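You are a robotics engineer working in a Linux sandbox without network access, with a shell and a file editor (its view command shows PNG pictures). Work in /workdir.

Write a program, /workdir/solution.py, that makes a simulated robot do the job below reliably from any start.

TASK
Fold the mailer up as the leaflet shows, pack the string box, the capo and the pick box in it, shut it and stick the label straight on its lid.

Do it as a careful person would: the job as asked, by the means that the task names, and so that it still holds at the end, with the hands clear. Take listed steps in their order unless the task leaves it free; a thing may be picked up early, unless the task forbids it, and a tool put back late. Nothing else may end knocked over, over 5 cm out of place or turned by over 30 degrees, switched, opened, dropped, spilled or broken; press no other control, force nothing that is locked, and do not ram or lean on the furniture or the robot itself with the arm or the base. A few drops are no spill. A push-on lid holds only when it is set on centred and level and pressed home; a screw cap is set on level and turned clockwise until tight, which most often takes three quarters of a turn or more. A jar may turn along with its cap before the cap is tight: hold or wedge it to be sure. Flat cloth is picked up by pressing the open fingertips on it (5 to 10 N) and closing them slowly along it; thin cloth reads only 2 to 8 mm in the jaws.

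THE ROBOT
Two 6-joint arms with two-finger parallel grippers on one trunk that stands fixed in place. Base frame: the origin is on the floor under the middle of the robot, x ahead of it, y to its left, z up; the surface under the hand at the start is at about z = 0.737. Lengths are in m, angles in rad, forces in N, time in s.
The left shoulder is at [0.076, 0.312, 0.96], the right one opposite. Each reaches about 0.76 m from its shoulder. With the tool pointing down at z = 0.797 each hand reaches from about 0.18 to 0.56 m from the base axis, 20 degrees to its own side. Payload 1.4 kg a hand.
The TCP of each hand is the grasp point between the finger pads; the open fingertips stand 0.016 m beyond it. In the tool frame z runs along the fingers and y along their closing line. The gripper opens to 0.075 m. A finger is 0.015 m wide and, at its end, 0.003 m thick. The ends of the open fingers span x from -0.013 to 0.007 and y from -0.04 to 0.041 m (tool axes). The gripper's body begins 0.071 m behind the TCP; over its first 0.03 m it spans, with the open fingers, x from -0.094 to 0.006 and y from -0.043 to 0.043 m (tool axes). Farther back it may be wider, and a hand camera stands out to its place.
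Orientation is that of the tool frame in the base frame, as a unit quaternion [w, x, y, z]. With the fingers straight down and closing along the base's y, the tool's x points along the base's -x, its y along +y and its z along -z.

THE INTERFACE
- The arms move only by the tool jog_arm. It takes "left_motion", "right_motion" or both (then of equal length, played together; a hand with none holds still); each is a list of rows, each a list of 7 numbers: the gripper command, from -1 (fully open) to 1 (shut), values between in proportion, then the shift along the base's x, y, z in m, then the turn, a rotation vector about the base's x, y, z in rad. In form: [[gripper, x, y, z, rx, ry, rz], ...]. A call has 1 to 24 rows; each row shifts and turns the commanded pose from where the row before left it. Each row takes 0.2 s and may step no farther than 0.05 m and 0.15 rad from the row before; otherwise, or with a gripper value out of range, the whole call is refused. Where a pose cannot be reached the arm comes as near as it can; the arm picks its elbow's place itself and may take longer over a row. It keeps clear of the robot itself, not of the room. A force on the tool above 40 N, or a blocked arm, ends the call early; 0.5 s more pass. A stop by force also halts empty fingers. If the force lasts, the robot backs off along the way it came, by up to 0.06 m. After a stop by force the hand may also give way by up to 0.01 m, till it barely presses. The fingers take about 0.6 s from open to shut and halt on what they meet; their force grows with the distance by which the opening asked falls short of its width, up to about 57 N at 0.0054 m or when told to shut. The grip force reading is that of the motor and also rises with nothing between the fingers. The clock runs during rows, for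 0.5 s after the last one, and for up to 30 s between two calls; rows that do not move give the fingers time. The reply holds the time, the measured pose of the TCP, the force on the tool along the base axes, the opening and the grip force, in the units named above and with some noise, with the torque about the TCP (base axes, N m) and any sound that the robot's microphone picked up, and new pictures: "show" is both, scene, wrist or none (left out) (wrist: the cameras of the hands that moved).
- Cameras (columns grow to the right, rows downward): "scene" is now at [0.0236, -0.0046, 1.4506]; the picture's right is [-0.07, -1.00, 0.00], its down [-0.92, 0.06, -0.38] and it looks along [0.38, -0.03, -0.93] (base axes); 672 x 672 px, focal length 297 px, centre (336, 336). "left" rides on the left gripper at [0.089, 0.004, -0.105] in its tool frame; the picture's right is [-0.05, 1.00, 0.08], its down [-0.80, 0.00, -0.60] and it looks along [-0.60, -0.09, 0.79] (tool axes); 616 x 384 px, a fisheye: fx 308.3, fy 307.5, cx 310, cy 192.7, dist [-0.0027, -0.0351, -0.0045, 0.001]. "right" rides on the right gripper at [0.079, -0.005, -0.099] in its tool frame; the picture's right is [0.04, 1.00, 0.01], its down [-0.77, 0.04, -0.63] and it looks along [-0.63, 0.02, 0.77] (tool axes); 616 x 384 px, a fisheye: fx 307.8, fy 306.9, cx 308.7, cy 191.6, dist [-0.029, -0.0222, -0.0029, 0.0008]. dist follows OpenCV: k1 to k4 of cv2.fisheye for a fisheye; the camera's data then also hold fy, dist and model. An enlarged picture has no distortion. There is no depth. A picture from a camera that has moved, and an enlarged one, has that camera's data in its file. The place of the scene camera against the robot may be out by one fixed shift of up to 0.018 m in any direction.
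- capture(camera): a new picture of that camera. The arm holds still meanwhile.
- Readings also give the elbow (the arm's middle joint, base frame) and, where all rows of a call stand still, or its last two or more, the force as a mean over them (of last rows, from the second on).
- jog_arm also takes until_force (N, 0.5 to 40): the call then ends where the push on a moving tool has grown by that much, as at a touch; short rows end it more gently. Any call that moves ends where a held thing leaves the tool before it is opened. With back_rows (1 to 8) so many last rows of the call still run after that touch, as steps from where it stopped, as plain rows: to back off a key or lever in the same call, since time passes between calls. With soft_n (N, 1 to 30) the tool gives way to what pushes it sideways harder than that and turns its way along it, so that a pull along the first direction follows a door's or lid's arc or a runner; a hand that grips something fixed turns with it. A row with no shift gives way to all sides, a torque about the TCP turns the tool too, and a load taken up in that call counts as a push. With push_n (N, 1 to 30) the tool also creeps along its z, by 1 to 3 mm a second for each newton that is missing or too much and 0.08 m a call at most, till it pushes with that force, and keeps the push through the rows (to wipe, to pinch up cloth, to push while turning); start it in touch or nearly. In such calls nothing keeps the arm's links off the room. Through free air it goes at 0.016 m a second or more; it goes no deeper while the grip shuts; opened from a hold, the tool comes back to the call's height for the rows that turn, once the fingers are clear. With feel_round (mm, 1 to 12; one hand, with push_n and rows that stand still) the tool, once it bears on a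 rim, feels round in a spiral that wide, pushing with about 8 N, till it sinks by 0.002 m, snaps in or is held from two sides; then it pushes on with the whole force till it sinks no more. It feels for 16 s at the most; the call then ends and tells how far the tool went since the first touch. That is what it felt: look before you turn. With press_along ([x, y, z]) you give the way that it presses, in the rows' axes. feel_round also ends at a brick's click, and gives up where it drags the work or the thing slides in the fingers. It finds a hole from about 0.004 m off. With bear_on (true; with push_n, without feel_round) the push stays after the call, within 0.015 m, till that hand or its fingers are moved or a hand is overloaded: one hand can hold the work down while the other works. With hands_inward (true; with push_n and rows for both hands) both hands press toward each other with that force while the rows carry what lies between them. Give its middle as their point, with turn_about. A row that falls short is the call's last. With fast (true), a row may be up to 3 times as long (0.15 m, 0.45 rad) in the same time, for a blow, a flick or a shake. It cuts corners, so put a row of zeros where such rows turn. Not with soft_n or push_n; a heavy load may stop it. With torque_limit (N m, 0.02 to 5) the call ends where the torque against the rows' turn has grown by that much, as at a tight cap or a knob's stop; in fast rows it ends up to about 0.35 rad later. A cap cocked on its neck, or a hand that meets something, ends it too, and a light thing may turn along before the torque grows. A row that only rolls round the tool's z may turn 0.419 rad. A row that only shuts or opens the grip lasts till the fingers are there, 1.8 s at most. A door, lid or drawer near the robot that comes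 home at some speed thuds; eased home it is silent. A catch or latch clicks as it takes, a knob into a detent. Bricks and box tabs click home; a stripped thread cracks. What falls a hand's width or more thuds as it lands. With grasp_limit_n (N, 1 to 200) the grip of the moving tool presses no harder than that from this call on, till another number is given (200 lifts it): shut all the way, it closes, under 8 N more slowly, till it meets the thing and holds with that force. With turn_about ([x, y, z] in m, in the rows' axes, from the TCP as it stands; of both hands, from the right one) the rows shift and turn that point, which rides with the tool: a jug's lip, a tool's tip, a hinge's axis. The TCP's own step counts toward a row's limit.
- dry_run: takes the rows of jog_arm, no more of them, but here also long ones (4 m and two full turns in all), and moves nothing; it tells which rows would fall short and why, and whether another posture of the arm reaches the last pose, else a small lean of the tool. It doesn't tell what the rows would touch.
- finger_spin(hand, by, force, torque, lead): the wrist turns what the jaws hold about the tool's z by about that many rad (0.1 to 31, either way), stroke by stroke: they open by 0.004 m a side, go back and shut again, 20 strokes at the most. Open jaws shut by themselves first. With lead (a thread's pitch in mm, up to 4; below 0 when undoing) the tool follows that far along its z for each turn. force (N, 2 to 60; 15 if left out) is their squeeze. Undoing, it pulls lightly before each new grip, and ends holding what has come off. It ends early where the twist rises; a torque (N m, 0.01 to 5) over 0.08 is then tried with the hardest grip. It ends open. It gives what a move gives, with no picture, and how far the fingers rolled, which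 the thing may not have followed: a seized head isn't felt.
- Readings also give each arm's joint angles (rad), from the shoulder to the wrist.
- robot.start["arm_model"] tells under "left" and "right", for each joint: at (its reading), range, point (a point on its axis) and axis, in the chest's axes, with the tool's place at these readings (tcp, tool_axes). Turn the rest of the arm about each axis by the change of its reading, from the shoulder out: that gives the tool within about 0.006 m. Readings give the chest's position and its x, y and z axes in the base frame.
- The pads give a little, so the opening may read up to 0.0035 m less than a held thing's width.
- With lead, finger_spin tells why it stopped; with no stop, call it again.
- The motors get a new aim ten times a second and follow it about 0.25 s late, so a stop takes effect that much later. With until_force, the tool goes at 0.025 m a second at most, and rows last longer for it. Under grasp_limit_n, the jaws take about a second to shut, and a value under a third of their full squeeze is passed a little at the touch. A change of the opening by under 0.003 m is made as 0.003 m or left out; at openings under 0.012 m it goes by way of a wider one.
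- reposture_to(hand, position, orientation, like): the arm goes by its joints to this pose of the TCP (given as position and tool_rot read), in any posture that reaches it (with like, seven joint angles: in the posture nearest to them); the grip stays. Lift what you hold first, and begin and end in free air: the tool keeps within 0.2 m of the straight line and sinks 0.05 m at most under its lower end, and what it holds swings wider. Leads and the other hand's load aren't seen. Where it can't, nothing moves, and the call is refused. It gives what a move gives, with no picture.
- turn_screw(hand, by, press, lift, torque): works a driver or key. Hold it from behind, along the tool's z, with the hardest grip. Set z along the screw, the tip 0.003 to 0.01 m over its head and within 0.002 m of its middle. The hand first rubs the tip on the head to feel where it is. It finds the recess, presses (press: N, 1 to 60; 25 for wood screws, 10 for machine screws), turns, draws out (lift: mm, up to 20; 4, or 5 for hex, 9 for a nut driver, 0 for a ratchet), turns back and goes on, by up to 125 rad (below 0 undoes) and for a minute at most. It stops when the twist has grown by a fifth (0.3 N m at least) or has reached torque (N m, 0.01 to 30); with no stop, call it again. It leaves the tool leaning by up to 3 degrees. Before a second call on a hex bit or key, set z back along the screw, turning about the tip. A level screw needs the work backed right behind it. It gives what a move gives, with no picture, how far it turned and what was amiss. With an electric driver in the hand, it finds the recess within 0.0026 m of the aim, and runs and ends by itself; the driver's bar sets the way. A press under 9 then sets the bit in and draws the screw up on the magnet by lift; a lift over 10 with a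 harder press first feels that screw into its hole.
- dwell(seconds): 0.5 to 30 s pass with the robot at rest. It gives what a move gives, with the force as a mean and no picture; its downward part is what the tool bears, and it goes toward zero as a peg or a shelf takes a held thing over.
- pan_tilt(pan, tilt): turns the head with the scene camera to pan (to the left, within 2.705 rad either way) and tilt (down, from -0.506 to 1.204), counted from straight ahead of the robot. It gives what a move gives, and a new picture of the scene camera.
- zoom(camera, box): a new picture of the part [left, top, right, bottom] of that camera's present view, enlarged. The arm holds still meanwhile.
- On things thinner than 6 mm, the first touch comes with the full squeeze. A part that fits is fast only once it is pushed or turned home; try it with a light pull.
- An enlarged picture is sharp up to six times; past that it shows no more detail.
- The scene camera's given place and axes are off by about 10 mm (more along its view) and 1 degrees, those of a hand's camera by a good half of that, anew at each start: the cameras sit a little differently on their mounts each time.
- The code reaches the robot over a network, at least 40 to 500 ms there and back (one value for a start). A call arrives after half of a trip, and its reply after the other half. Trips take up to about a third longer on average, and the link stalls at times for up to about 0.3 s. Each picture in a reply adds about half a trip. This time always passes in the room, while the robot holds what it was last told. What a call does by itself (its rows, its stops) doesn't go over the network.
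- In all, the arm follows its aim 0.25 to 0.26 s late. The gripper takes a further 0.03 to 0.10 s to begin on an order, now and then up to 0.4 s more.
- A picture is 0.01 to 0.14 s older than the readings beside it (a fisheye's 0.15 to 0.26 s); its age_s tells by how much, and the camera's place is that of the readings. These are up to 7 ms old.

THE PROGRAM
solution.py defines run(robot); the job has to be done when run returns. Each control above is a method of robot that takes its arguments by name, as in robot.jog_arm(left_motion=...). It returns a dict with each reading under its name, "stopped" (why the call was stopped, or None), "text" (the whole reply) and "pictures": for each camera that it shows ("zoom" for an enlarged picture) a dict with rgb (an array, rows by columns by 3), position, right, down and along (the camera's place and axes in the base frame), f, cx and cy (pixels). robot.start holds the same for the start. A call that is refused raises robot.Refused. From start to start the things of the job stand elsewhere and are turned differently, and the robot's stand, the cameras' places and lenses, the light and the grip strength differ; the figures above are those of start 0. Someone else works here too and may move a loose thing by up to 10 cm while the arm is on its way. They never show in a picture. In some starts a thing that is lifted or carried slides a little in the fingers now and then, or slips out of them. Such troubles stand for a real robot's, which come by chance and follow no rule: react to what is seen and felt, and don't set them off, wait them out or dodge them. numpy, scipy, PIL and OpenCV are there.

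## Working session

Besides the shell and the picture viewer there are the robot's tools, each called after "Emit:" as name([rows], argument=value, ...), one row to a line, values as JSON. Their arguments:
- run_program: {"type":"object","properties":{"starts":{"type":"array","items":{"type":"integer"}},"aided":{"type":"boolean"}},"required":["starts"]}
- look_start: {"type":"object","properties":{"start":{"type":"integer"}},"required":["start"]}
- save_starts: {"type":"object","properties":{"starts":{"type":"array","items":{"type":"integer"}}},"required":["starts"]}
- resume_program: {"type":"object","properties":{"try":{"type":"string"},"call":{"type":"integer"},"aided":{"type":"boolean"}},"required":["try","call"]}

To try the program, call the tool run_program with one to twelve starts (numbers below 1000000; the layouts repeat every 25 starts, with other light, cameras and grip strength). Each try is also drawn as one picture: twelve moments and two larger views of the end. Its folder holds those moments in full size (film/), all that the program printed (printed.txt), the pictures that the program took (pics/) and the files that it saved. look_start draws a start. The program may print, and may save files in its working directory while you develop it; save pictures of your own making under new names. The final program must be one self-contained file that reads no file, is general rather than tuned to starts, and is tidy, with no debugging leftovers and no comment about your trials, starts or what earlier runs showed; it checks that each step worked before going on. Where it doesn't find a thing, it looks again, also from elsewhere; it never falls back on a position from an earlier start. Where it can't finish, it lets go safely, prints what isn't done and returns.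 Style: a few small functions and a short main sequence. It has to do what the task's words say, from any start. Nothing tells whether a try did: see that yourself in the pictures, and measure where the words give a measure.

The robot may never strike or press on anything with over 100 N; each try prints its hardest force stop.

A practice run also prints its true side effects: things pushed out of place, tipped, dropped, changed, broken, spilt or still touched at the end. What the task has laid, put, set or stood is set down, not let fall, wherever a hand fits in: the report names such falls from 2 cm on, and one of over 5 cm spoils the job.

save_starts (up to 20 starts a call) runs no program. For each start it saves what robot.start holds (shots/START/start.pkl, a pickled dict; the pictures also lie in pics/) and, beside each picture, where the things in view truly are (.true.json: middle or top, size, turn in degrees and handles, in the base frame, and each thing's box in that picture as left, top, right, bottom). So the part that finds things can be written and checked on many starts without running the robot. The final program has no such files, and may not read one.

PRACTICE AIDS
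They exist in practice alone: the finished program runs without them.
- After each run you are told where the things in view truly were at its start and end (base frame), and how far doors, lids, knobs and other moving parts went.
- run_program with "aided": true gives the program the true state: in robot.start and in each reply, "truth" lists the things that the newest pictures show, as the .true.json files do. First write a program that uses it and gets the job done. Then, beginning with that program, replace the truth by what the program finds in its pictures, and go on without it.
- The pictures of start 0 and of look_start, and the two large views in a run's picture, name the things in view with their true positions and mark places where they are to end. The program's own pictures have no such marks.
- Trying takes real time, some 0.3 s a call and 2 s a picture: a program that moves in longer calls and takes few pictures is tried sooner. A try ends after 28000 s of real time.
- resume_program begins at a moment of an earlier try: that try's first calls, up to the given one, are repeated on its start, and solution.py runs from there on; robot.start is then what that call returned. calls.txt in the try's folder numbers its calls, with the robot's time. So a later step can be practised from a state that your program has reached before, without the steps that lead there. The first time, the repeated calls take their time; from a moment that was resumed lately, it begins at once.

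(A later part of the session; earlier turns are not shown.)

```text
truly, at the start (base frame, m): mailer middle [0.443, 0.141, 0.745], turned -94.0 degrees; string box middle [0.323, 0.443, 0.757], turned -77.0 degrees; mailer inside top [0.447, 0.141, 0.746], turned -94.0 degrees; capo middle [0.409, 0.468, 0.76], turned -74.0 degrees; pick box middle [0.505, 0.491, 0.759], turned 2.0 degrees; label middle [0.565, -0.142, 0.818], turned -80.0 degrees; empty can middle [0.284, -0.597, 0.965], turned -166.0 degrees; black player clock key middle [0.08, 0.859, 0.792], slid to -0.0 (shut 0.0, open 0.003); clock reset key middle [0.031, 0.829, 0.789], slid to -0.0 (shut 0.0, open 0.003); white player clock key middle [-0.017, 0.799, 0.792], slid to -0.0 (shut 0.0, open 0.003); chess clock middle [0.031, 0.829, 0.757], turned -148.0 degrees; spares tray middle [0.409, 0.468, 0.749], turned -74.0 degrees; mailer right inner wall middle [0.429, -0.045, 0.745], turned to 0.0 degrees (shut 90.0, open 0.0); label feeder middle [0.603, -0.135, 0.781], turned -80.0 degrees; mailer right wall top middle [0.431, -0.015, 0.745], turned to 0.0 degrees (shut 90.0, open 0.0); mailer right front ear middle [0.346, 0.026, 0.745], turned to -0.0 degrees (shut 90.0, open 0.0)
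truly, at the end (base frame, m): mailer middle [0.408, -0.143, 0.745], turned -86.0 degrees; string box middle [0.406, -0.195, 0.756], turned -176.0 degrees; capo middle [0.407, -0.14, 0.758], turned -176.0 degrees; pick box middle [0.408, -0.087, 0.757], turned 4.0 degrees; label middle [0.412, -0.161, 0.799], turned -86.0 degrees; mailer right wall top middle [0.415, -0.238, 0.8], turned to 80.7 degrees (shut 90.0, open 0.0); mailer right front ear middle [0.38, -0.241, 0.771], turned to 89.5 degrees (shut 90.0, open 0.0); empty can middle [0.284, -0.597, 0.965], turned -166.0 degrees; mailer right outer wall middle [0.415, -0.242, 0.773], turned to 89.6 degrees (shut 90.0, open 0.0); mailer right lid wing middle [0.414, -0.23, 0.777], turned to 88.9 degrees (shut 90.0, open 0.0); mailer right inner wall middle [0.414, -0.234, 0.774], turned to 98.4 degrees (shut 90.0, open 0.0); empty can middle [0.202, -0.617, 0.965], turned -166.0 degrees; mailer front wall middle [0.346, -0.148, 0.772], turned to 89.4 degrees (shut 90.0, open 0.0); mailer tuck flap middle [0.352, -0.147, 0.771], turned to 94.9 degrees (shut 90.0, open 0.0); mailer lid middle [0.408, -0.143, 0.798], turned to 90.9 degrees (shut 90.0, open 0.0); spares tray middle [0.409, 0.468, 0.749], turned -74.0 degrees
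truly, parts that move: black player clock key slides from 0 (shut) to 3 (open) mm: -0 at the start, -0 to -0 on the way, -0 at the end; clock reset key slides from 0 (shut) to 3 (open) mm: -0 at the start, -0 to -0 on the way, -0 at the end; white player clock key slides from 0 (shut) to 3 (open) mm: -0 at the start, -0 to -0 on the way, -0 at the end; mailer right inner wall turns from 90 (shut) to 0 (open) degrees: 0 at the start, -5.6 to 106.5 on the way, 98.4 at the end; mailer right wall top turns from 90 (shut) to 0 (open) degrees: 0 at the start, -0.4 to 157.1 on the way, 80.7 at the end; mailer right front ear turns from 90 (shut) to 0 (open) degrees: -0 at the start, -69.3 to 168.3 on the way, 89.5 at the end; mailer left front ear turns from 90 (shut) to 0 (open) degrees: -0 at the start, -69.3 to 165.8 on the way, 89.5 at the end; mailer left inner wall turns from 90 (shut) to 0 (open) degrees: 0 at the start, 0 to 110.4 on the way, 87.1 at the end

start 105: the program ran to its end; ended at 1846 s after 879 calls; force stops 0; side effects: none; picture: runs/124_start105/film.png
truly, at the start (base frame, m): mailer middle [0.456, 0.017, 0.733], turned 159.0 degrees; string box middle [0.433, 0.306, 0.747], turned -88.0 degrees; mailer inside top [0.455, 0.013, 0.734], turned 159.0 degrees; capo middle [0.512, 0.313, 0.748], turned -85.0 degrees; pick box middle [0.586, 0.32, 0.747], turned -82.0 degrees; label middle [0.576, -0.315, 0.806], turned -87.0 degrees; black player clock key middle [0.184, 0.649, 0.776], slid to -0.0 (shut 0.0, open 0.003); clock reset key middle [0.131, 0.642, 0.773], slid to -0.0 (shut 0.0, open 0.003); chess clock middle [0.131, 0.642, 0.743], turned -172.0 degrees; white player clock key middle [0.078, 0.634, 0.776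], slid to -0.0 (shut 0.0, open 0.003); empty can middle [0.233, -0.731, 0.948], turned -175.0 degrees; mailer tuck flap middle [0.364, -0.226, 0.733], turned to -0.0 degrees (shut 90.0, open 0.0); mailer lid middle [0.394, -0.148, 0.733], turned to -0.0 degrees (shut 90.0, open 0.0); mailer right lid wing middle [0.293, -0.112, 0.733], turned to 0.0 degrees (shut 90.0, open 0.0); mailer left lid wing middle [0.493, -0.188, 0.733], turned to 0.0 degrees (shut 90.0, open 0.0); label feeder middle [0.614, -0.313, 0.769], turned -87.0 degrees
truly, at the end (base frame, m): mailer middle [0.468, -0.002, 0.733], turned -84.0 degrees; mailer inside top [0.472, -0.002, 0.734], turned -84.0 degrees; pick box middle [0.447, 0.053, 0.745], turned 5.0 degrees; label middle [0.471, -0.019, 0.787], turned -84.0 degrees; black player clock key middle [0.184, 0.649, 0.776], slid to -0.0 (shut 0.0, open 0.003); chess clock middle [0.131, 0.642, 0.743], turned -172.0 degrees; empty can middle [0.233, -0.731, 0.948], turned -175.0 degrees; empty can middle [0.148, -0.738, 0.948], turned -175.0 degrees; spares tray middle [0.512, 0.313, 0.737], turned -85.0 degrees; label feeder middle [0.614, -0.313, 0.769], turned -87.0 degrees; mailer right front ear middle [0.443, -0.1, 0.759], turned to 89.5 degrees (shut 90.0, open 0.0); mailer right wall top middle [0.478, -0.097, 0.788], turned to 81.6 degrees (shut 90.0, open 0.0)
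truly, parts that move: black player clock key slides from 0 (shut) to 3 (open) mm: -0 at the start, -0 to -0 on the way, -0 at the end; clock reset key slides from 0 (shut) to 3 (open) mm: -0 at the start, -0 to -0 on the way, -0 at the end; white player clock key slides from 0 (shut) to 3 (open) mm: -0 at the start, -0 to -0 on the way, -0 at the end; mailer tuck flap turns from 90 (shut) to 0 (open) degrees: -0 at the start, -7.2 to 141.3 on the way, 88.5 at the end; mailer lid turns from 90 (shut) to 0 (open) degrees: -0 at the start, -1.4 to 91.5 on the way, 91.1 at the end; mailer right lid wing turns from 90 (shut) to 0 (open) degrees: 0 at the start, 0 to 145.2 on the way, 88.9 at the end; mailer left lid wing turns from 90 (shut) to 0 (open) degrees: 0 at the start, 0 to 143.6 on the way, 88.9 at the end; mailer right front ear turns from 90 (shut) to 0 (open) degrees: -0 at the start, -52.4 to 165.2 on the way, 89.5 at the end

start 106: the program ran to its end; ended at 1676 s after 865 calls; force stops 0; side effects: none; picture: runs/124_start106/film.png
truly, at the start (base frame, m): mailer middle [0.473, -0.112, 0.744], turned -131.0 degrees; string box middle [0.538, 0.256, 0.757], turned -104.0 degrees; mailer inside top [0.476, -0.115, 0.746], turned -131.0 degrees; capo middle [0.616, 0.242, 0.759], turned -100.0 degrees; pick box middle [0.702, 0.229, 0.758], turned 150.0 degrees; label middle [0.473, -0.443, 0.818], turned -97.0 degrees; white player clock key middle [0.32, 0.688, 0.79], slid to -0.0 (shut 0.0, open 0.003); clock reset key middle [0.373, 0.671, 0.787], slid to -0.0 (shut 0.0, open 0.003); black player clock key middle [0.426, 0.654, 0.79], slid to -0.0 (shut 0.0, open 0.003); label feeder middle [0.511, -0.447, 0.78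], turned -97.0 degrees; mailer right inner wall middle [0.35, -0.253, 0.744], turned to 0.0 degrees (shut 90.0, open 0.0); chess clock middle [0.373, 0.671, 0.756], turned 162.0 degrees; mailer right wall top middle [0.37, -0.23, 0.744], turned to 0.0 degrees (shut 90.0, open 0.0); mailer right back ear middle [0.459, -0.262, 0.744], turned to 0.0 degrees (shut 90.0, open 0.0); mailer right outer wall middle [0.39, -0.207, 0.744], turned to 0.0 degrees (shut 90.0, open 0.0); mailer right lid wing middle [0.536, -0.31, 0.744], turned to 0.0 degrees (shut 90.0, open 0.0)
truly, at the end (base frame, m): mailer middle [0.438, 0.013, 0.744], turned -69.0 degrees; string box middle [0.455, -0.039, 0.755], turned 20.0 degrees; mailer inside top [0.441, 0.014, 0.746], turned -69.0 degrees; label middle [0.448, 0.0, 0.8], turned -68.0 degrees; empty can middle [0.051, -0.696, 0.962], turned 170.0 degrees; white player clock key middle [0.32, 0.688, 0.79], slid to -0.0 (shut 0.0, open 0.003); empty can middle [-0.032, -0.681, 0.962], turned 170.0 degrees; clock reset key middle [0.373, 0.671, 0.787], slid to -0.0 (shut 0.0, open 0.003); chess clock middle [0.373, 0.671, 0.756], turned 162.0 degrees; black player clock key middle [0.426, 0.654, 0.79], slid to -0.0 (shut 0.0, open 0.003); label feeder middle [0.511, -0.447, 0.78], turned -97.0 degrees
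truly, parts that move: white player clock key slides from 0 (shut) to 3 (open) mm: -0 at the start, -0 to -0 on the way, -0 at the end; clock reset key slides from 0 (shut) to 3 (open) mm: -0 at the start, -0 to -0 on the way, -0 at the end; black player clock key slides from 0 (shut) to 3 (open) mm: -0 at the start, -0 to -0 on the way, -0 at the end; mailer right inner wall turns from 90 (shut) to 0 (open) degrees: 0 at the start, -3.6 to 104.9 on the way, 97.3 at the end; mailer right wall top turns from 90 (shut) to 0 (open) degrees: 0 at the start, -0.3 to 157 on the way, 81.8 at the end; mailer right back ear turns from 90 (shut) to 0 (open) degrees: 0 at the start, -27.3 to 172 on the way, 89.6 at the end; mailer right outer wall turns from 90 (shut) to 0 (open) degrees: 0 at the start, 0 to 90.5 on the way, 89.6 at the end; mailer right lid wing turns from 90 (shut) to 0 (open) degrees: 0 at the start, 0 to 145 on the way, 88.8 at the end

start 107: the program ran to its end; ended at 1777 s after 779 calls; force stops 1, the hardest at 40 N; side effects: none; picture: runs/124_start107/film.png
truly, at the start (base frame, m): mailer middle [0.344, 0.01, 0.736], turned -88.0 degrees; string box middle [0.407, 0.363, 0.751], turned -87.0 degrees; mailer inside top [0.348, 0.011, 0.738], turned -88.0 degrees; capo middle [0.49, 0.372, 0.751], turned -84.0 degrees; pick box middle [0.57, 0.35, 0.749], turned -112.0 degrees; label middle [0.482, -0.247, 0.81], turned -91.0 degrees; mailer front wall middle [0.255, 0.008, 0.736], turned to 0.0 degrees (shut 90.0, open 0.0); mailer right front ear middle [0.26, -0.114, 0.736], turned to -0.0 degrees (shut 90.0, open 0.0); mailer right outer wall middle [0.348, -0.115, 0.736], turned to 0.0 degrees (shut 90.0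, open 0.0); mailer right wall top middle [0.349, -0.146, 0.736], turned to 0.0 degrees (shut 90.0, open 0.0); mailer left front ear middle [0.253, 0.13, 0.736], turned to -0.0 degrees (shut 90.0, open 0.0); mailer back wall middle [0.433, 0.013, 0.736], turned to -0.0 degrees (shut 90.0, open 0.0); mailer left outer wall middle [0.34, 0.136, 0.736], turned to 0.0 degrees (shut 90.0, open 0.0); mailer right inner wall middle [0.35, -0.177, 0.736], turned to 0.0 degrees (shut 90.0, open 0.0); mailer right back ear middle [0.436, -0.109, 0.736], turned to 0.0 degrees (shut 90.0, open 0.0); mailer left wall top middle [0.339, 0.167, 0.736], turned to 0.0 degrees (shut 90.0, open 0.0)
truly, at the end (base frame, m): mailer middle [0.464, 0.03, 0.736], turned -76.0 degrees; mailer inside top [0.468, 0.031, 0.738], turned -76.0 degrees; pick box middle [0.442, 0.084, 0.747], turned -165.0 degrees; label middle [0.48, 0.012, 0.791], turned -77.0 degrees; empty can middle [0.114, -0.614, 0.955], turned -179.0 degrees; empty can middle [0.029, -0.616, 0.955], turned -179.0 degrees; label feeder middle [0.52, -0.248, 0.772], turned -91.0 degrees; spares tray middle [0.49, 0.372, 0.741], turned -84.0 degrees; chess clock middle [0.158, 0.817, 0.748], turned -171.0 degrees; sandwich press switch middle [0.59, -0.65, 0.923], turned to -7.0 degrees (shut -7.0, open 7.0); mailer right front ear middle [0.453, -0.071, 0.763], turned to 89.5 degrees (shut 90.0, open 0.0); mailer right wall top middle [0.486, -0.063, 0.792], turned to 82.5 degrees (shut 90.0, open 0.0); mailer right outer wall middle [0.487, -0.066, 0.764], turned to 89.5 degrees (shut 90.0, open 0.0); mailer right inner wall middle [0.486, -0.059, 0.765], turned to 96.7 degrees (shut 90.0, open 0.0); mailer right lid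 wing middle [0.484, -0.055, 0.769], turned to 88.9 degrees (shut 90.0, open 0.0)
truly, parts that move: mailer front wall turns from 90 (shut) to 0 (open) degrees: 0 at the start, 0 to 146.5 on the way, 89.4 at the end; mailer right front ear turns from 90 (shut) to 0 (open) degrees: -0 at the start, -27.9 to 169.2 on the way, 89.5 at the end; mailer right outer wall turns from 90 (shut) to 0 (open) degrees: 0 at the start, 0 to 90.6 on the way, 89.5 at the end; mailer right wall top turns from 90 (shut) to 0 (open) degrees: 0 at the start, -0.2 to 154.4 on the way, 82.5 at the end; mailer left front ear turns from 90 (shut) to 0 (open) degrees: -0 at the start, -27.9 to 159.2 on the way, 89.5 at the end; mailer back wall turns from 90 (shut) to 0 (open) degrees: -0 at the start, -0 to 158.8 on the way, 91.3 at the end; mailer left outer wall turns from 90 (shut) to 0 (open) degrees: 0 at the start, -1.7 to 92.3 on the way, 89.5 at the end; mailer right inner wall turns from 90 (shut) to 0 (open) degrees: 0 at the start, -1.4 to 107.9 on the way, 96.7 at the end

start 109: the program ran to its end; ended at 1801 s after 777 calls; force stops 0; side effects: none; picture: runs/124_start109/film.png
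truly, at the start (base frame, m): mailer middle [0.474, 0.046, 0.737], turned -94.0 degrees; string box middle [0.504, 0.445, 0.75], turned -99.0 degrees; mailer inside top [0.478, 0.046, 0.738], turned -94.0 degrees; capo middle [0.583, 0.437, 0.751], turned -96.0 degrees; pick box middle [0.653, 0.41, 0.75], turned 91.0 degrees; label middle [0.565, -0.272, 0.81], turned -91.0 degrees; empty can middle [0.177, -0.604, 0.957], turned 179.0 degrees; empty can middle [0.092, -0.602, 0.957], turned 179.0 degrees; clock reset key middle [0.297, 0.823, 0.781], slid to -0.0 (shut 0.0, open 0.003); white player clock key middle [0.243, 0.839, 0.783], slid to -0.0 (shut 0.0, open 0.003); black player clock key middle [0.352, 0.806, 0.783], slid to -0.0 (shut 0.0, open 0.003); mailer right inner wall middle [0.461, -0.141, 0.737], turned to 0.0 degrees (shut 90.0, open 0.0); chess clock middle [0.297, 0.823, 0.749], turned 163.0 degrees; label feeder middle [0.603, -0.273, 0.773], turned -91.0 degrees; mailer right wall top middle [0.463, -0.11, 0.737], turned to 0.0 degrees (shut 90.0, open 0.0); mailer right front ear middle [0.378, -0.07, 0.737], turned to -0.0 degrees (shut 90.0, open 0.0)
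truly, at the end (base frame, m): mailer middle [0.419, -0.004, 0.737], turned -71.0 degrees; mailer inside top [0.423, -0.003, 0.738], turned -71.0 degrees; pick box middle [0.388, 0.043, 0.748], turned 21.0 degrees; label middle [0.427, -0.018, 0.791], turned -71.0 degrees; empty can middle [0.177, -0.604, 0.957], turned 179.0 degrees; empty can middle [0.092, -0.602, 0.957], turned 179.0 degrees; mailer right front ear middle [0.417, -0.105, 0.763], turned to 89.5 degrees (shut 90.0, open 0.0); mailer right wall top middle [0.45, -0.094, 0.792], turned to 82.7 degrees (shut 90.0, open 0.0); mailer right outer wall middle [0.451, -0.097, 0.764], turned to 89.5 degrees (shut 90.0, open 0.0); label feeder middle [0.603, -0.273, 0.773], turned -91.0 degrees; mailer right inner wall middle [0.449, -0.09, 0.765], turned to 96.5 degrees (shut 90.0, open 0.0); mailer right lid wing middle [0.447, -0.087, 0.769], turned to 88.9 degrees (shut 90.0, open 0.0); chess clock middle [0.297, 0.823, 0.749], turned 163.0 degrees; mailer front wall middle [0.361, -0.024, 0.764], turned to 89.4 degrees (shut 90.0, open 0.0); mailer tuck flap middle [0.367, -0.022, 0.763], turned to 95.9 degrees (shut 90.0, open 0.0); spares tray middle [0.583, 0.437, 0.741], turned -96.0 degrees
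truly, parts that move: clock reset key slides from 0 (shut) to 3 (open) mm: -0 at the start, -0 to -0 on the way, -0 at the end; white player clock key slides from 0 (shut) to 3 (open) mm: -0 at the start, -0 to -0 on the way, -0 at the end; black player clock key slides from 0 (shut) to 3 (open) mm: -0 at the start, -0 to -0 on the way, -0 at the end; mailer right inner wall turns from 90 (shut) to 0 (open) degrees: 0 at the start, 0 to 106.7 on the way, 96.5 at the end; mailer right wall top turns from 90 (shut) to 0 (open) degrees: 0 at the start, -0.2 to 145.7 on the way, 82.7 at the end; mailer right front ear turns from 90 (shut) to 0 (open) degrees: -0 at the start, -68.4 to 169.6 on the way, 89.5 at the end; mailer left front ear turns from 90 (shut) to 0 (open) degrees: -0 at the start, -68.4 to 170.9 on the way, 89.5 at the end; mailer left inner wall turns from 90 (shut) to 0 (open) degrees: 0 at the start, -1.7 to 110.2 on the way, 89.2 at the end

start 112: the program ran to its end; ended at 1646 s after 799 calls; force stops 0; side effects: none; picture: runs/124_start112/film.png
truly, at the start (base frame, m): mailer middle [0.392, 0.035, 0.734], turned -69.0 degrees; string box middle [0.298, 0.412, 0.747], turned -89.0 degrees; mailer inside top [0.396, 0.037, 0.735], turned -69.0 degrees; capo middle [0.389, 0.419, 0.748], turned -86.0 degrees; pick box middle [0.475, 0.437, 0.747], turned 68.0 degrees; label middle [0.481, -0.265, 0.807], turned -85.0 degrees; black player clock key middle [0.074, 0.777, 0.781], slid to -0.0 (shut 0.0, open 0.003); label feeder middle [0.518, -0.262, 0.77], turned -85.0 degrees; clock reset key middle [0.017, 0.766, 0.779], slid to -0.0 (shut 0.0, open 0.003); chess clock middle [0.017, 0.766, 0.746], turned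 -169.0 degrees; spares tray middle [0.389, 0.419, 0.737], turned -86.0 degrees; white player clock key middle [-0.04, 0.756, 0.781], slid to -0.0 (shut 0.0, open 0.003); mailer right front ear middle [0.353, -0.11, 0.734], turned to -0.0 degrees (shut 90.0, open 0.0); mailer right inner wall middle [0.458, -0.14, 0.734], turned to 0.0 degrees (shut 90.0, open 0.0); mailer right wall top middle [0.447, -0.112, 0.734], turned to 0.0 degrees (shut 90.0, open 0.0); mailer right outer wall middle [0.436, -0.083, 0.734], turned to 0.0 degrees (shut 90.0, open 0.0)
truly, at the end (base frame, m): mailer middle [0.479, -0.011, 0.734], turned -75.0 degrees; mailer inside top [0.483, -0.01, 0.735], turned -75.0 degrees; pick box middle [0.455, 0.038, 0.745], turned 16.0 degrees; label middle [0.487, -0.027, 0.788], turned -74.0 degrees; spares tray middle [0.389, 0.419, 0.737], turned -86.0 degrees; empty can middle [0.144, -0.669, 0.949], turned -173.0 degrees; label feeder middle [0.518, -0.262, 0.77], turned -85.0 degrees; mailer right front ear middle [0.471, -0.112, 0.76], turned to 89.5 degrees (shut 90.0, open 0.0); chess clock middle [0.017, 0.766, 0.746], turned -169.0 degrees; mailer right wall top middle [0.504, -0.103, 0.789], turned to 80.9 degrees (shut 90.0, open 0.0); mailer right outer wall middle [0.505, -0.106, 0.761], turned to 89.6 degrees (shut 90.0, open 0.0); mailer right inner wall middle [0.503, -0.099, 0.763], turned to 98.3 degrees (shut 90.0, open 0.0); mailer right lid wing middle [0.502, -0.095, 0.766], turned to 89.2 degrees (shut 90.0, open 0.0); mailer front wall middle [0.42, -0.027, 0.761], turned to 89.4 degrees (shut 90.0, open 0.0); mailer tuck flap middle [0.425, -0.026, 0.76], turned to 93.6 degrees (shut 90.0, open 0.0); sandwich press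 switch middle [0.622, -0.66, 0.92], turned to -7.0 degrees (shut -7.0, open 7.0)
truly, parts that move: black player clock key slides from 0 (shut) to 3 (open) mm: -0 at the start, -0 to -0 on the way, -0 at the end; clock reset key slides from 0 (shut) to 3 (open) mm: -0 at the start, -0 to -0 on the way, -0 at the end; white player clock key slides from 0 (shut) to 3 (open) mm: -0 at the start, -0 to -0 on the way, -0 at the end; mailer right front ear turns from 90 (shut) to 0 (open) degrees: -0 at the start, -29 to 171.1 on the way, 89.5 at the end; mailer right inner wall turns from 90 (shut) to 0 (open) degrees: 0 at the start, -1.4 to 105.2 on the way, 98.3 at the end; mailer right wall top turns from 90 (shut) to 0 (open) degrees: 0 at the start, -0.3 to 154.2 on the way, 80.9 at the end; mailer right outer wall turns from 90 (shut) to 0 (open) degrees: 0 at the start, 0 to 90.5 on the way, 89.6 at the end; mailer left inner wall turns from 90 (shut) to 0 (open) degrees: 0 at the start, -1.8 to 105.3 on the way, 86 at the end

start 113: the program ran to its end; ended at 1441 s after 740 calls; force stops 1, the hardest at 40 N; side effects: none; picture: runs/124_start113/film.png
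truly, at the start (base frame, m): mailer middle [0.399, 0.083, 0.751], turned -89.0 degrees; string box middle [0.335, 0.376, 0.764], turned -79.0 degrees; mailer inside top [0.403, 0.083, 0.753], turned -89.0 degrees; capo middle [0.419, 0.398, 0.765], turned -76.0 degrees; pick box middle [0.491, 0.401, 0.765], turned -145.0 degrees; label middle [0.572, -0.274, 0.825], turned -74.0 degrees; mailer right front ear middle [0.313, -0.04, 0.751], turned to -0.0 degrees (shut 90.0, open 0.0); mailer left inner wall middle [0.397, 0.27, 0.751], turned to 0.0 degrees (shut 90.0, open 0.0); mailer front wall middle [0.31, 0.082, 0.751], turned to 0.0 degrees (shut 90.0, open 0.0); mailer left wall top middle [0.398, 0.24, 0.751], turned to 0.0 degrees (shut 90.0, open 0.0); spares tray middle [0.419, 0.398, 0.755], turned -76.0 degrees; mailer left front ear middle [0.31, 0.204, 0.751], turned to -0.0 degrees (shut 90.0, open 0.0); mailer left outer wall middle [0.398, 0.209, 0.751], turned to 0.0 degrees (shut 90.0, open 0.0); mailer right outer wall middle [0.4, -0.043, 0.751], turned to 0.0 degrees (shut 90.0, open 0.0); mailer right wall top middle [0.401, -0.074, 0.751], turned to 0.0 degrees (shut 90.0, open 0.0); mailer right inner wall middle [0.401, -0.104, 0.751], turned to 0.0 degrees (shut 90.0, open 0.0)
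truly, at the end (base frame, m): mailer middle [0.433, 0.001, 0.751], turned -68.0 degrees; mailer inside top [0.436, 0.002, 0.753], turned -68.0 degrees; pick box middle [0.399, 0.049, 0.763], turned -158.0 degrees; label middle [0.442, -0.01, 0.806], turned -67.0 degrees; empty can middle [0.287, -0.679, 0.967], turned -166.0 degrees; empty can middle [0.205, -0.701, 0.967], turned -166.0 degrees; spares tray middle [0.419, 0.398, 0.755], turned -76.0 degrees; chess clock middle [0.029, 0.721, 0.764], turned -126.0 degrees
truly, parts that move: mailer right front ear turns from 90 (shut) to 0 (open) degrees: -0 at the start, -50.3 to 165.9 on the way, 89.5 at the end; mailer left inner wall turns from 90 (shut) to 0 (open) degrees: 0 at the start, -4.4 to 110.9 on the way, 88.4 at the end; mailer front wall turns from 90 (shut) to 0 (open) degrees: 0 at the start, 0 to 152.5 on the way, 89.4 at the end; mailer left wall top turns from 90 (shut) to 0 (open) degrees: 0 at the start, 0 to 157.2 on the way, 90.9 at the end; mailer left front ear turns from 90 (shut) to 0 (open) degrees: -0 at the start, -50.4 to 167.7 on the way, 89.5 at the end; mailer left outer wall turns from 90 (shut) to 0 (open) degrees: 0 at the start, -2.9 to 90.5 on the way, 89.5 at the end; mailer right outer wall turns from 90 (shut) to 0 (open) degrees: 0 at the start, 0 to 90.6 on the way, 89.6 at the end; mailer right wall top turns from 90 (shut) to 0 (open) degrees: 0 at the start, -0.2 to 154.8 on the way, 80.3 at the end

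start 117: the program ran to its end; ended at 1838 s after 950 calls; force stops 1, the hardest at 40 N; side effects: none; picture: runs/124_start117/film.png
truly, at the start (base frame, m): mailer middle [0.357, -0.066, 0.733], turned -92.0 degrees; string box middle [0.365, 0.272, 0.746], turned -84.0 degrees; mailer inside top [0.361, -0.066, 0.735], turned -92.0 degrees; capo middle [0.453, 0.286, 0.748], turned -81.0 degrees; pick box middle [0.543, 0.309, 0.746], turned -127.0 degrees; label middle [0.452, -0.309, 0.807], turned -91.0 degrees; mailer front wall middle [0.269, -0.063, 0.733], turned to 0.0 degrees (shut 90.0, open 0.0); mailer right outer wall middle [0.354, -0.192, 0.733], turned to 0.0 degrees (shut 90.0, open 0.0); mailer back wall middle [0.446, -0.068, 0.733], turned to -0.0 degrees (shut 90.0, open 0.0); mailer right front ear middle [0.266, -0.185, 0.733], turned to -0.0 degrees (shut 90.0, open 0.0); mailer left outer wall middle [0.361, 0.06, 0.733], turned to 0.0 degrees (shut 90.0, open 0.0); mailer right wall top middle [0.353, -0.223, 0.733], turned to 0.0 degrees (shut 90.0, open 0.0); mailer left front ear middle [0.273, 0.059, 0.733], turned to -0.0 degrees (shut 90.0, open 0.0); mailer right back ear middle [0.441, -0.19, 0.733], turned to 0.0 degrees (shut 90.0, open 0.0); mailer left wall top middle [0.362, 0.091, 0.733], turned to 0.0 degrees (shut 90.0, open 0.0); mailer right inner wall middle [0.352, -0.253, 0.733], turned to 0.0 degrees (shut 90.0, open 0.0)
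truly, at the end (base frame, m): mailer middle [0.455, -0.065, 0.733], turned -68.0 degrees; mailer inside top [0.459, -0.064, 0.735], turned -68.0 degrees; pick box middle [0.425, -0.017, 0.744], turned -158.0 degrees; label middle [0.464, -0.081, 0.788], turned -68.0 degrees; empty can middle [0.088, -0.676, 0.95], turned -179.0 degrees; label feeder middle [0.49, -0.31, 0.769], turned -91.0 degrees; empty can middle [0.003, -0.677, 0.95], turned -179.0 degrees; mailer right front ear middle [0.458, -0.166, 0.76], turned to 89.5 degrees (shut 90.0, open 0.0); chess clock middle [0.134, 0.779, 0.746], turned -165.0 degrees; mailer right wall top middle [0.491, -0.154, 0.789], turned to 82.0 degrees (shut 90.0, open 0.0); spares tray middle [0.453, 0.286, 0.737], turned -81.0 degrees; mailer right outer wall middle [0.492, -0.157, 0.761], turned to 89.5 degrees (shut 90.0, open 0.0); mailer right lid wing middle [0.487, -0.147, 0.766], turned to 88.9 degrees (shut 90.0, open 0.0); mailer right inner wall middle [0.489, -0.15, 0.762], turned to 97.1 degrees (shut 90.0, open 0.0); mailer front wall middle [0.398, -0.088, 0.761], turned to 89.2 degrees (shut 90.0, open 0.0); mailer tuck flap middle [0.403, -0.086, 0.76], turned to 94.7 degrees (shut 90.0, open 0.0)
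truly, parts that move: mailer front wall turns from 90 (shut) to 0 (open) degrees: 0 at the start, 0 to 143 on the way, 89.2 at the end; mailer right outer wall turns from 90 (shut) to 0 (open) degrees: 0 at the start, 0 to 90.5 on the way, 89.5 at the end; mailer back wall turns from 90 (shut) to 0 (open) degrees: -0 at the start, -0 to 149 on the way, 91.4 at the end; mailer right front ear turns from 90 (shut) to 0 (open) degrees: -0 at the start, -19.1 to 165.2 on the way, 89.5 at the end; mailer left outer wall turns from 90 (shut) to 0 (open) degrees: 0 at the start, -3.4 to 92.2 on the way, 89.6 at the end; mailer right wall top turns from 90 (shut) to 0 (open) degrees: 0 at the start, -0.1 to 150.8 on the way, 82 at the end; mailer left front ear turns from 90 (shut) to 0 (open) degrees: -0 at the start, -20.7 to 156.7 on the way, 89.5 at the end; mailer right back ear turns from 90 (shut) to 0 (open) degrees: 0 at the start, -19.3 to 172 on the way, 89.6 at the end

start 122: the program ran to its end; ended at 2146 s after 923 calls; force stops 0; side effects: none; picture: runs/124_start122/film.png
truly, at the start (base frame, m): mailer middle [0.359, 0.205, 0.744], turned -62.0 degrees; string box middle [0.552, 0.567, 0.757], turned -140.0 degrees; mailer inside top [0.362, 0.207, 0.745], turned -62.0 degrees; capo middle [0.532, 0.651, 0.759], turned -78.0 degrees; pick box middle [0.506, 0.735, 0.757], turned 38.0 degrees; label middle [0.558, -0.072, 0.817], turned -78.0 degrees; mailer right front ear middle [0.339, 0.056, 0.744], turned to -0.0 degrees (shut 90.0, open 0.0); mailer front wall middle [0.281, 0.163, 0.744], turned to 0.0 degrees (shut 90.0, open 0.0); mailer right outer wall middle [0.418, 0.094, 0.744], turned to 0.0 degrees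 (shut 90.0, open 0.0); mailer right wall top middle [0.433, 0.067, 0.744], turned to 0.0 degrees (shut 90.0, open 0.0); mailer right inner wall middle [0.447, 0.04, 0.744], turned to 0.0 degrees (shut 90.0, open 0.0); black player clock key middle [0.067, 0.853, 0.787], slid to -0.0 (shut 0.0, open 0.003); mailer right back ear middle [0.494, 0.139, 0.744], turned to 0.0 degrees (shut 90.0, open 0.0); mailer left front ear middle [0.224, 0.271, 0.744], turned to -0.0 degrees (shut 90.0, open 0.0); clock reset key middle [0.015, 0.865, 0.784], slid to -0.0 (shut 0.0, open 0.003); chess clock middle [0.015, 0.865, 0.754], turned 167.0 degrees
truly, at the end (base frame, m): mailer middle [0.362, -0.058, 0.744], turned -87.0 degrees; string box middle [0.369, -0.112, 0.755], turned -177.0 degrees; capo middle [0.361, -0.061, 0.757], turned -175.0 degrees; pick box middle [0.356, -0.001, 0.755], turned 4.0 degrees; label middle [0.362, -0.077, 0.798], turned -86.0 degrees; empty can middle [0.285, -0.524, 0.961], turned -165.0 degrees; empty can middle [0.202, -0.546, 0.961], turned -165.0 degrees; mailer right wall top middle [0.368, -0.153, 0.799], turned to 82.6 degrees (shut 90.0, open 0.0); mailer right front ear middle [0.333, -0.155, 0.771], turned to 89.5 degrees (shut 90.0, open 0.0); mailer right outer wall middle [0.368, -0.156, 0.772], turned to 89.5 degrees (shut 90.0, open 0.0); mailer right inner wall middle [0.367, -0.149, 0.773], turned to 96.6 degrees (shut 90.0, open 0.0); mailer right lid wing middle [0.367, -0.145, 0.776], turned to 88.9 degrees (shut 90.0, open 0.0); mailer lid middle [0.362, -0.058, 0.797], turned to 91.0 degrees (shut 90.0, open 0.0); mailer front wall middle [0.3, -0.061, 0.771], turned to 89.2 degrees (shut 90.0, open 0.0); mailer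 tuck flap middle [0.303, -0.061, 0.77], turned to 88.6 degrees (shut 90.0, open 0.0); mailer back wall middle [0.423, -0.054, 0.772], turned to 91.2 degrees (shut 90.0, open 0.0)
truly, parts that move: mailer right front ear turns from 90 (shut) to 0 (open) degrees: -0 at the start, -14.6 to 166 on the way, 89.5 at the end; mailer front wall turns from 90 (shut) to 0 (open) degrees: 0 at the start, 0 to 141.6 on the way, 89.2 at the end; mailer right outer wall turns from 90 (shut) to 0 (open) degrees: 0 at the start, 0 to 90.5 on the way, 89.5 at the end; mailer right wall top turns from 90 (shut) to 0 (open) degrees: 0 at the start, -0.3 to 157.3 on the way, 82.6 at the end; mailer right inner wall turns from 90 (shut) to 0 (open) degrees: 0 at the start, -5.9 to 106 on the way, 96.6 at the end; black player clock key slides from 0 (shut) to 3 (open) mm: -0 at the start, -0 to -0 on the way, -0 at the end; mailer right back ear turns from 90 (shut) to 0 (open) degrees: 0 at the start, -56.2 to 157.5 on the way, 89.6 at the end; mailer left front ear turns from 90 (shut) to 0 (open) degrees: -0 at the start, -10.7 to 168.7 on the way, 89.5 at the end
```

```bash
cd /workdir && cp -r src old/src_124 && python3 dev/sum.py 124 2>&1 | cut -c1-260 | head -80; wc -l src/*.py
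```

```text
== 124_start100 FAILED sticking the label on: Trouble('the label is not to be seen') t=1525 real 2664  | moves 8 | squaring mailer up×2 packing×3 shutting lid×4
    436 STOP; 446 cost51; 504 innerR=98~-1,topR=82~20
== 124_start101 ok t=1623 real 2821 cpu 306 MB 337 | moves 13 | squaring mailer up×3 packing×3
    508 slip; 579 slip; 744 err [-5 -1  0]; 778 err [-4 -1  0]
== 124_start102 FAILED sticking the label on: Trouble('the arms do not get clear') t=2396 real 3993 cp | moves 26 | front×3 squaring mailer up×3 packing×3 shutting lid×7 sticking label on×3
    311 cost52t; 676 slip; 897 cost647; 897 cost85t; 900 shutting lid: it is not seen where it was; 906 cost397; 906 cost67t; 908 shutting lid: it is not seen where it was; 913 cost436; 913 cost68t; 920 cost501; 920 cost56t; 952 STOP; 952 sticking label on: an
== 124_start103 ok t=1754 real 3281 cpu 426 MB 343 | moves 16 | squaring mailer up×2 left back ear in×2 packing×3
    279 bearL=-35~51; 280 bearL=-35~59; 491 STOP; 506 cost51
== 124_start105 ok t=1846 real 2978 cpu 321 MB 378 | moves 13 | squaring mailer up×3 front×3 packing×3
    807 slip
== 124_start106 ok t=1676 real 2755 cpu 254 MB 333 | moves 8 | squaring mailer up×2 packing×6 shutting lid×4
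    521 slip; 526 packing: fingers are empty; 549 packing: fingers are empty
== 124_start107 ok t=1776 real 2940 cpu 292 MB 322 | moves 9 | squaring mailer up×2 packing×3
    438 STOP; 683 slip
== 124_start109 ok t=1801 real 3230 cpu 388 MB 350 | moves 10 | squaring mailer up×2 packing×3
    442 topL=82~44; 689 err [4 2 0]
== 124_start112 ok t=1646 real 3184 cpu 451 MB 311 | moves 10 | squaring mailer up×2 left back ear in×2 packing×3 right wing×2
    385 cost48; 447 topL=83~4; 518 topR=81~1
== 124_start113 ok t=1440 real 2341 cpu 200 MB 308 | moves 5 | squaring mailer up×2 packing×4
    407 slip; 410 STOP; 517 packing: a finger comes down on something
== 124_start117 ok t=1838 real 3219 cpu 382 MB 342 | moves 18 | squaring mailer up×2 front×3 packing×3 sticking label on×2
    680 slip; 890 STOP; 890 sticking label on: an arm was held up on its way
== 124_start122 ok t=2146 real 4205 cpu 799 MB 422 | moves 13 | squaring mailer up×2 left back ear in×2 right back ear in×4 packing×5 sticking label on×2
    272 bearR=-39~24; 273 bearR=-39~35; 288 bearR=-39~45; 289 bearR=-39~45; 304 bearR=-39~42; 320 bearR=-39~48; 336 bearR=-39~80; 353 bearR=-39~112; 369 bearR=-39~112; 384 bearR=-39~107; 384 cost49; 414 front=77~66; 425 STOP; 425 right back ear in: an arm was 
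    74 src/a_geo.py
    85 src/b_model.py
   166 src/c_arm.py
   387 src/d_world.py
   297 src/e_rig.py
   201 src/f_find.py
   299 src/g_hold.py
   199 src/h_walls.py
   161 src/i_sides.py
   111 src/j_pack.py
   147 src/k_lid.py
    87 src/l_label.py
    42 src/m_main.py
  2256 total
```

```bash
cd /workdir && cat src/k_lid.py src/m_main.py
```

```text
# ---------------------------------------------------------------- the lid

LID = ["lid", "tuck", "wingL", "wingR"]
LID_TOP = 57        # the shut lid's height (mm)


def backstop(rig, hand):
    """The plan by which a hand stands its shut fingers on the table right behind the back wall."""
    s, options = SIDE[hand], []
    for u, tilt, away, far in product((38, 48), (44, 52), (0.02, 0.15), ((0.08, 0.035, 0), (0.045, 0.025, 0.05), (0, 0.02, 0.07))):
        hold = pressing(rig.at(s * u, 74, 1), tilted(rig, (s, away), tilt, (0, -1)), 10)
        near = [hold[0].moved(rig.world.box()[0] @ (A(far) * [s, 1, 1])), hold[0].moved(rig.way(s, 0.4) * 0.01)]
        options.append(((u - 38) / 10 + 5 * away + 30 * far[2], Way(near=near, hold=hold[1:])))
    return options, rig.world.card(["back"])


def wing_options(rig, hand, wanted):
    """Ways to take a wing of the standing lid by its faces from above and bend it in, swinging the mailer round the backstop to meet it."""
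    name, s = "wing" + END[hand], SIDE[hand]
    wing, start, pivot = crease(rig, name, 198), rig.world.angle(name), Hinge(rig.at(-s * 43, 64), s * UP, rig.way(s, 0))
    for lean, swing in product((50, 58, 65), (4, 10, 16)):
        def held(angle, gap=0.0):
            return Pose(wing.at(29, angle), wing.tool(angle, -s * lean, s), gap)
        yield (lean - 50) / 3 + (swing / 8) ** 2, Way(
            pinch=[held(start, 0.04).back(0.05), held(start, 0.04), held(start)],
            bend=[pivot.turned(held(angle), turn) for angle, turn in np.linspace((start, 0), (wanted, swing), 8)[1:]],
            leave=[held(90), held(90, 0.03), held(90, 0.03).back(0.06)])


def tuck_options(rig, hand, wanted):
    """Ways to take the tuck flap by its faces and bend it forward."""
    s, a, b = SIDE[hand], rig.world.angle("lid"), rig.world.angle("tuck")
    for u, lean, camera, peak in product((0, s * 25), (0, 15, 30, 42), (1, -1), wanted - A([0, 9, 18])):
        lid = crease(rig, "lid", u)

        def held(angle, bend, radius=27, gap=0.0):
            return Pose(lid.next(119.5, angle).at(radius, angle + bend), lid.tool(angle + bend, s * lean, camera), gap)
        yield (lean / 30) ** 2 + (wanted - peak) / 4 + abs(u) / 50, Way(
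            pinch=[held(a, b, 75, 0.05), held(a, b, gap=0.05), held(a, b)],
            bend=[held(*angles) for angles in np.linspace((a, b), (-6, peak), 6)[1:]],
            leave=[held(0, 0.58 * peak, radius, gap) for radius, gap in ((27, 0), (27, 0.04), (75, 0.04))])


def fold_flap(rig, hand, name, options, peak, least):
    """Bend a wing or the tuck flap until it stays at the least angle."""
    world = rig.world
    world.locked.pop(name, None)

    def step(tries):
        way = set_to(rig, FOR_LID, hand, lambda: ((options(rig, hand, peak + 5 * tries), world.card(LID)), backstop(rig, OTHER[hand])))
        pinch(rig, hand, way.pinch, 0.02)
        rig.move({hand: way.bend}, step=0.015, wait=22)
        rig.move({hand: way.leave}, step=0.02)
        world.expect(**{name: least + 4})

    def is_bent(tries):
        look(rig, {name: range(0, 111, 4)})
        return world.angle(name) > least - 2 * tries
    persist(rig, f"folding the lid's {'tuck flap' if name == 'tuck' else hand + ' wing'}", step, is_bent)


def nearer_hand(rig):
    return LEFT if rig.at(0, 0)[1] > -0.02 else RIGHT


def crease_options(rig, hand):
    """Ways to push the bent tuck flap on under the lid with one finger, till both fingers have the fold between them."""
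    s, a, b = SIDE[hand], rig.world.angle("lid"), min(rig.world.angle("tuck"), 60)
    lid, end = crease(rig, "lid", -s * 40), max(26, a - 15)
    for lean, camera in product((0, 12, 24, 34), (1, -1)):
        push = [Pose(lid.next(119.5, angle).at(36, angle + bend, -CARD / 2) - gap / 2 * lid.along(tool + 90),
                     lid.tool(tool, s * lean, camera), gap, -force * lid.along(angle + 8))
                for angle, bend, tool, gap, force in np.linspace((a, b, 10, 0.055, 0), (end, 124, end - 19, 0.042, 3.5), 5)]
        yield (lean / 20) ** 2, Way(near=[push[0].moved(-far * lid.along(min(a + b, 75) + 110)) for far in (0.06, 0.007)], push=push,
                                    leave=[push[-1].eased(gap=0.06), push[-1].back(0.08, gap=OPEN)])


def crease_tuck(rig, gap):
    """Squeeze the tuck flap against the lid; the narrower the gap, the farther it stays bent."""
    world, hand = rig.world, nearer_hand(rig)
    way = set_to(rig, FOR_LID, hand, lambda: ((crease_options(rig, hand), world.card(LID)), backstop(rig, OTHER[hand])))
    rig.move({hand: way.near})
    rig.settle(hand)
    rig.track(hand, way.push, 0.016)
    rig.move({hand: [rig.goal[hand].moved(gap=gap)]}, wait=22, grasp_limit_n=200)
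    rig.trim[hand] *= 0
    rig.push(hand, way.leave, step=0.015)
    world.expect(lid=max(15, world.angle("lid") - 10), tuck=88)


def shut_options(rig, hand):
    """Ways to take the lid by its front fold, steer the tuck flap in behind the front wall and press the lid home with one finger."""
    lid, start = crease(rig, "lid", 0), rig.world.angle("lid")
    for lean, camera, tilt in product((0, 12, 24, 34), (1, -1), (39, 32)):
        def fork(angle, tool, gap):
            return Pose(lid.at(90, angle, -CARD / 2) + gap / 2 * lid.along(tool + 90), lid.tool(tool, SIDE[hand] * lean, camera), gap)
        seat, home = fork(start, max(start - 38, -8), 0.042), fork(91, 0, 0.06)
        yield (lean / 20) ** 2 + (39 - tilt) / 2, Way(
            near=[seat.back(0.08), seat.back(0.015)], lower=[seat, fork(56, 22, 0.04)], insert=[fork(56, 22, 0.029), fork(77, tilt, 0.029)],
            home=[fork(78, 18, 0.036), fork(81, 0, 0.06), home], leave=[home.moved(UP * 0.07)])


def lead_lid_down(rig):
    world, hand = rig.world, nearer_hand(rig)
    way = make_room(rig, lambda: {hand: (list(shut_options(rig, hand)), world.card(LID + ["front"]))}, FOR_LID)[hand]
    rig.travel({hand: way[0]})
    check_mailer(rig)
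    rig.move({hand: way.near}, grasp_limit_n=200)
    rig.settle(hand)
    rig.track(hand, way.lower)
    if np.linalg.norm(rig.miss(hand)) > 0.01:
        raise Trouble("the lid catches on a wall")
    rig.move({hand: way.insert[:1]}, wait=3)
    rig.track(hand, way.insert + way.home)
    rig.move({hand: [way.home[-1].moved(force=-9 * UP)]}, step=0.012, wait=15)
    rig.trim[hand] *= 0
    rig.move({hand: way.leave}, step=0.02)
    world.expect(lid=89)


def is_flush(rig):
    """Whether the lid lies flush, so that a dark slit runs all along each of its sides."""
    view = rig.close_view(rig.at(0, 0), 0.15)
    across = A([[rig.at(s * u, v, LID_TOP) for u in np.arange(75, 103, 0.5)] for s, v in product((-1, 1), range(-45, 46, 5))])
    light = sample(whiteness(view.rgb), view.project(across))
    return np.percentile((np.minimum(light[:, :-16], light[:, 16:]) - light[:, 8:-8]).max(1), 10) > 0.35


def shut_lid(rig):
    world = rig.world
    for hand in (RIGHT, LEFT):
        fold_flap(rig, hand, "wing" + END[hand], wing_options, 155, 82)
    fold_flap(rig, nearer_hand(rig), "tuck", tuck_options, 105, 38)

    def step(tries):
        if tries % 2 and (tries > 2 or world.angle("tuck") > 72):
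            lead_lid_down(rig)
        else:
            crease_tuck(rig, 0 if tries else 0.013)

    def is_shut(_):
        look(rig, {"lid": range(0, 93, 3), "tuck": range(40, 111, 7)})
        world.expect(lid=min(world.angle("lid"), 56))
        return is_flush(rig)
    world.locked.pop("lid", None)
    persist(rig, "shutting the lid", step, is_shut, 8)
    world.fix(back=90, lid=90, tuck=90, wingL=90, wingR=90)
# ---------------------------------------------------------------- the job

def square_up(rig, wish, within):
    """Bring the mailer, if need be, this near (x, y, yaw) to the best place for what comes next."""
    goal = PLACES[place_dislikes(rig, wish).argmin()]

    def is_square(tries):
        look(rig)
        return (np.cos(rig.world.place() - goal) > np.cos(A(within) * (1 + tries / 2))).all()
    if not is_square(0):
        persist(rig, "squaring the mailer up", lambda _: shift_mailer(rig, goal), is_square)


def steps():
    yield "finding the things", get_bearings
    yield "turning the blank", partial(square_up, wish=FOR_WALLS, within=(1, 1, 0.52))
    yield "lifting the back wall", partial(raise_wall, wall="back", least=44)
    for wall in FORE:
        yield f"raising the {wall} wall", partial(raise_wall, wall=wall, least=83)
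    yield "squaring the mailer up", partial(square_up, wish=FOR_SIDES, within=(0.025, 0.035, 0.11))
    for wall in FORE:
        yield f"keeping the {wall} wall up", partial(raise_wall, wall=wall, least=77)
    for hand, wall in product(HANDS, FORE):
        yield f"folding the {hand} {wall} ear in", partial(fold_ear, hand=hand, wall=wall)
    for hand in HANDS:
        yield f"folding the {hand} side wall", partial(fold_side, hand=hand)
    yield "packing the string box, the capo and the pick box", pack
    yield "squaring the mailer up again", partial(square_up, wish=FOR_LID, within=(0.06, 0.06, 0.25))
    yield "shutting the lid", shut_lid
    yield "sticking the label on", label_lid


def run(robot):
    rig, to_do = Rig(robot), list(steps())
    try:
        while to_do:
            to_do[0][1](rig)
            del to_do[0]
    except (Trouble, robot.Refused) as trouble:
        with suppress(Trouble, robot.Refused):
            let_go(rig)
        print(f"Stopped: {trouble}. Not done: {', '.join(what for what, _ in to_do)}.")
```

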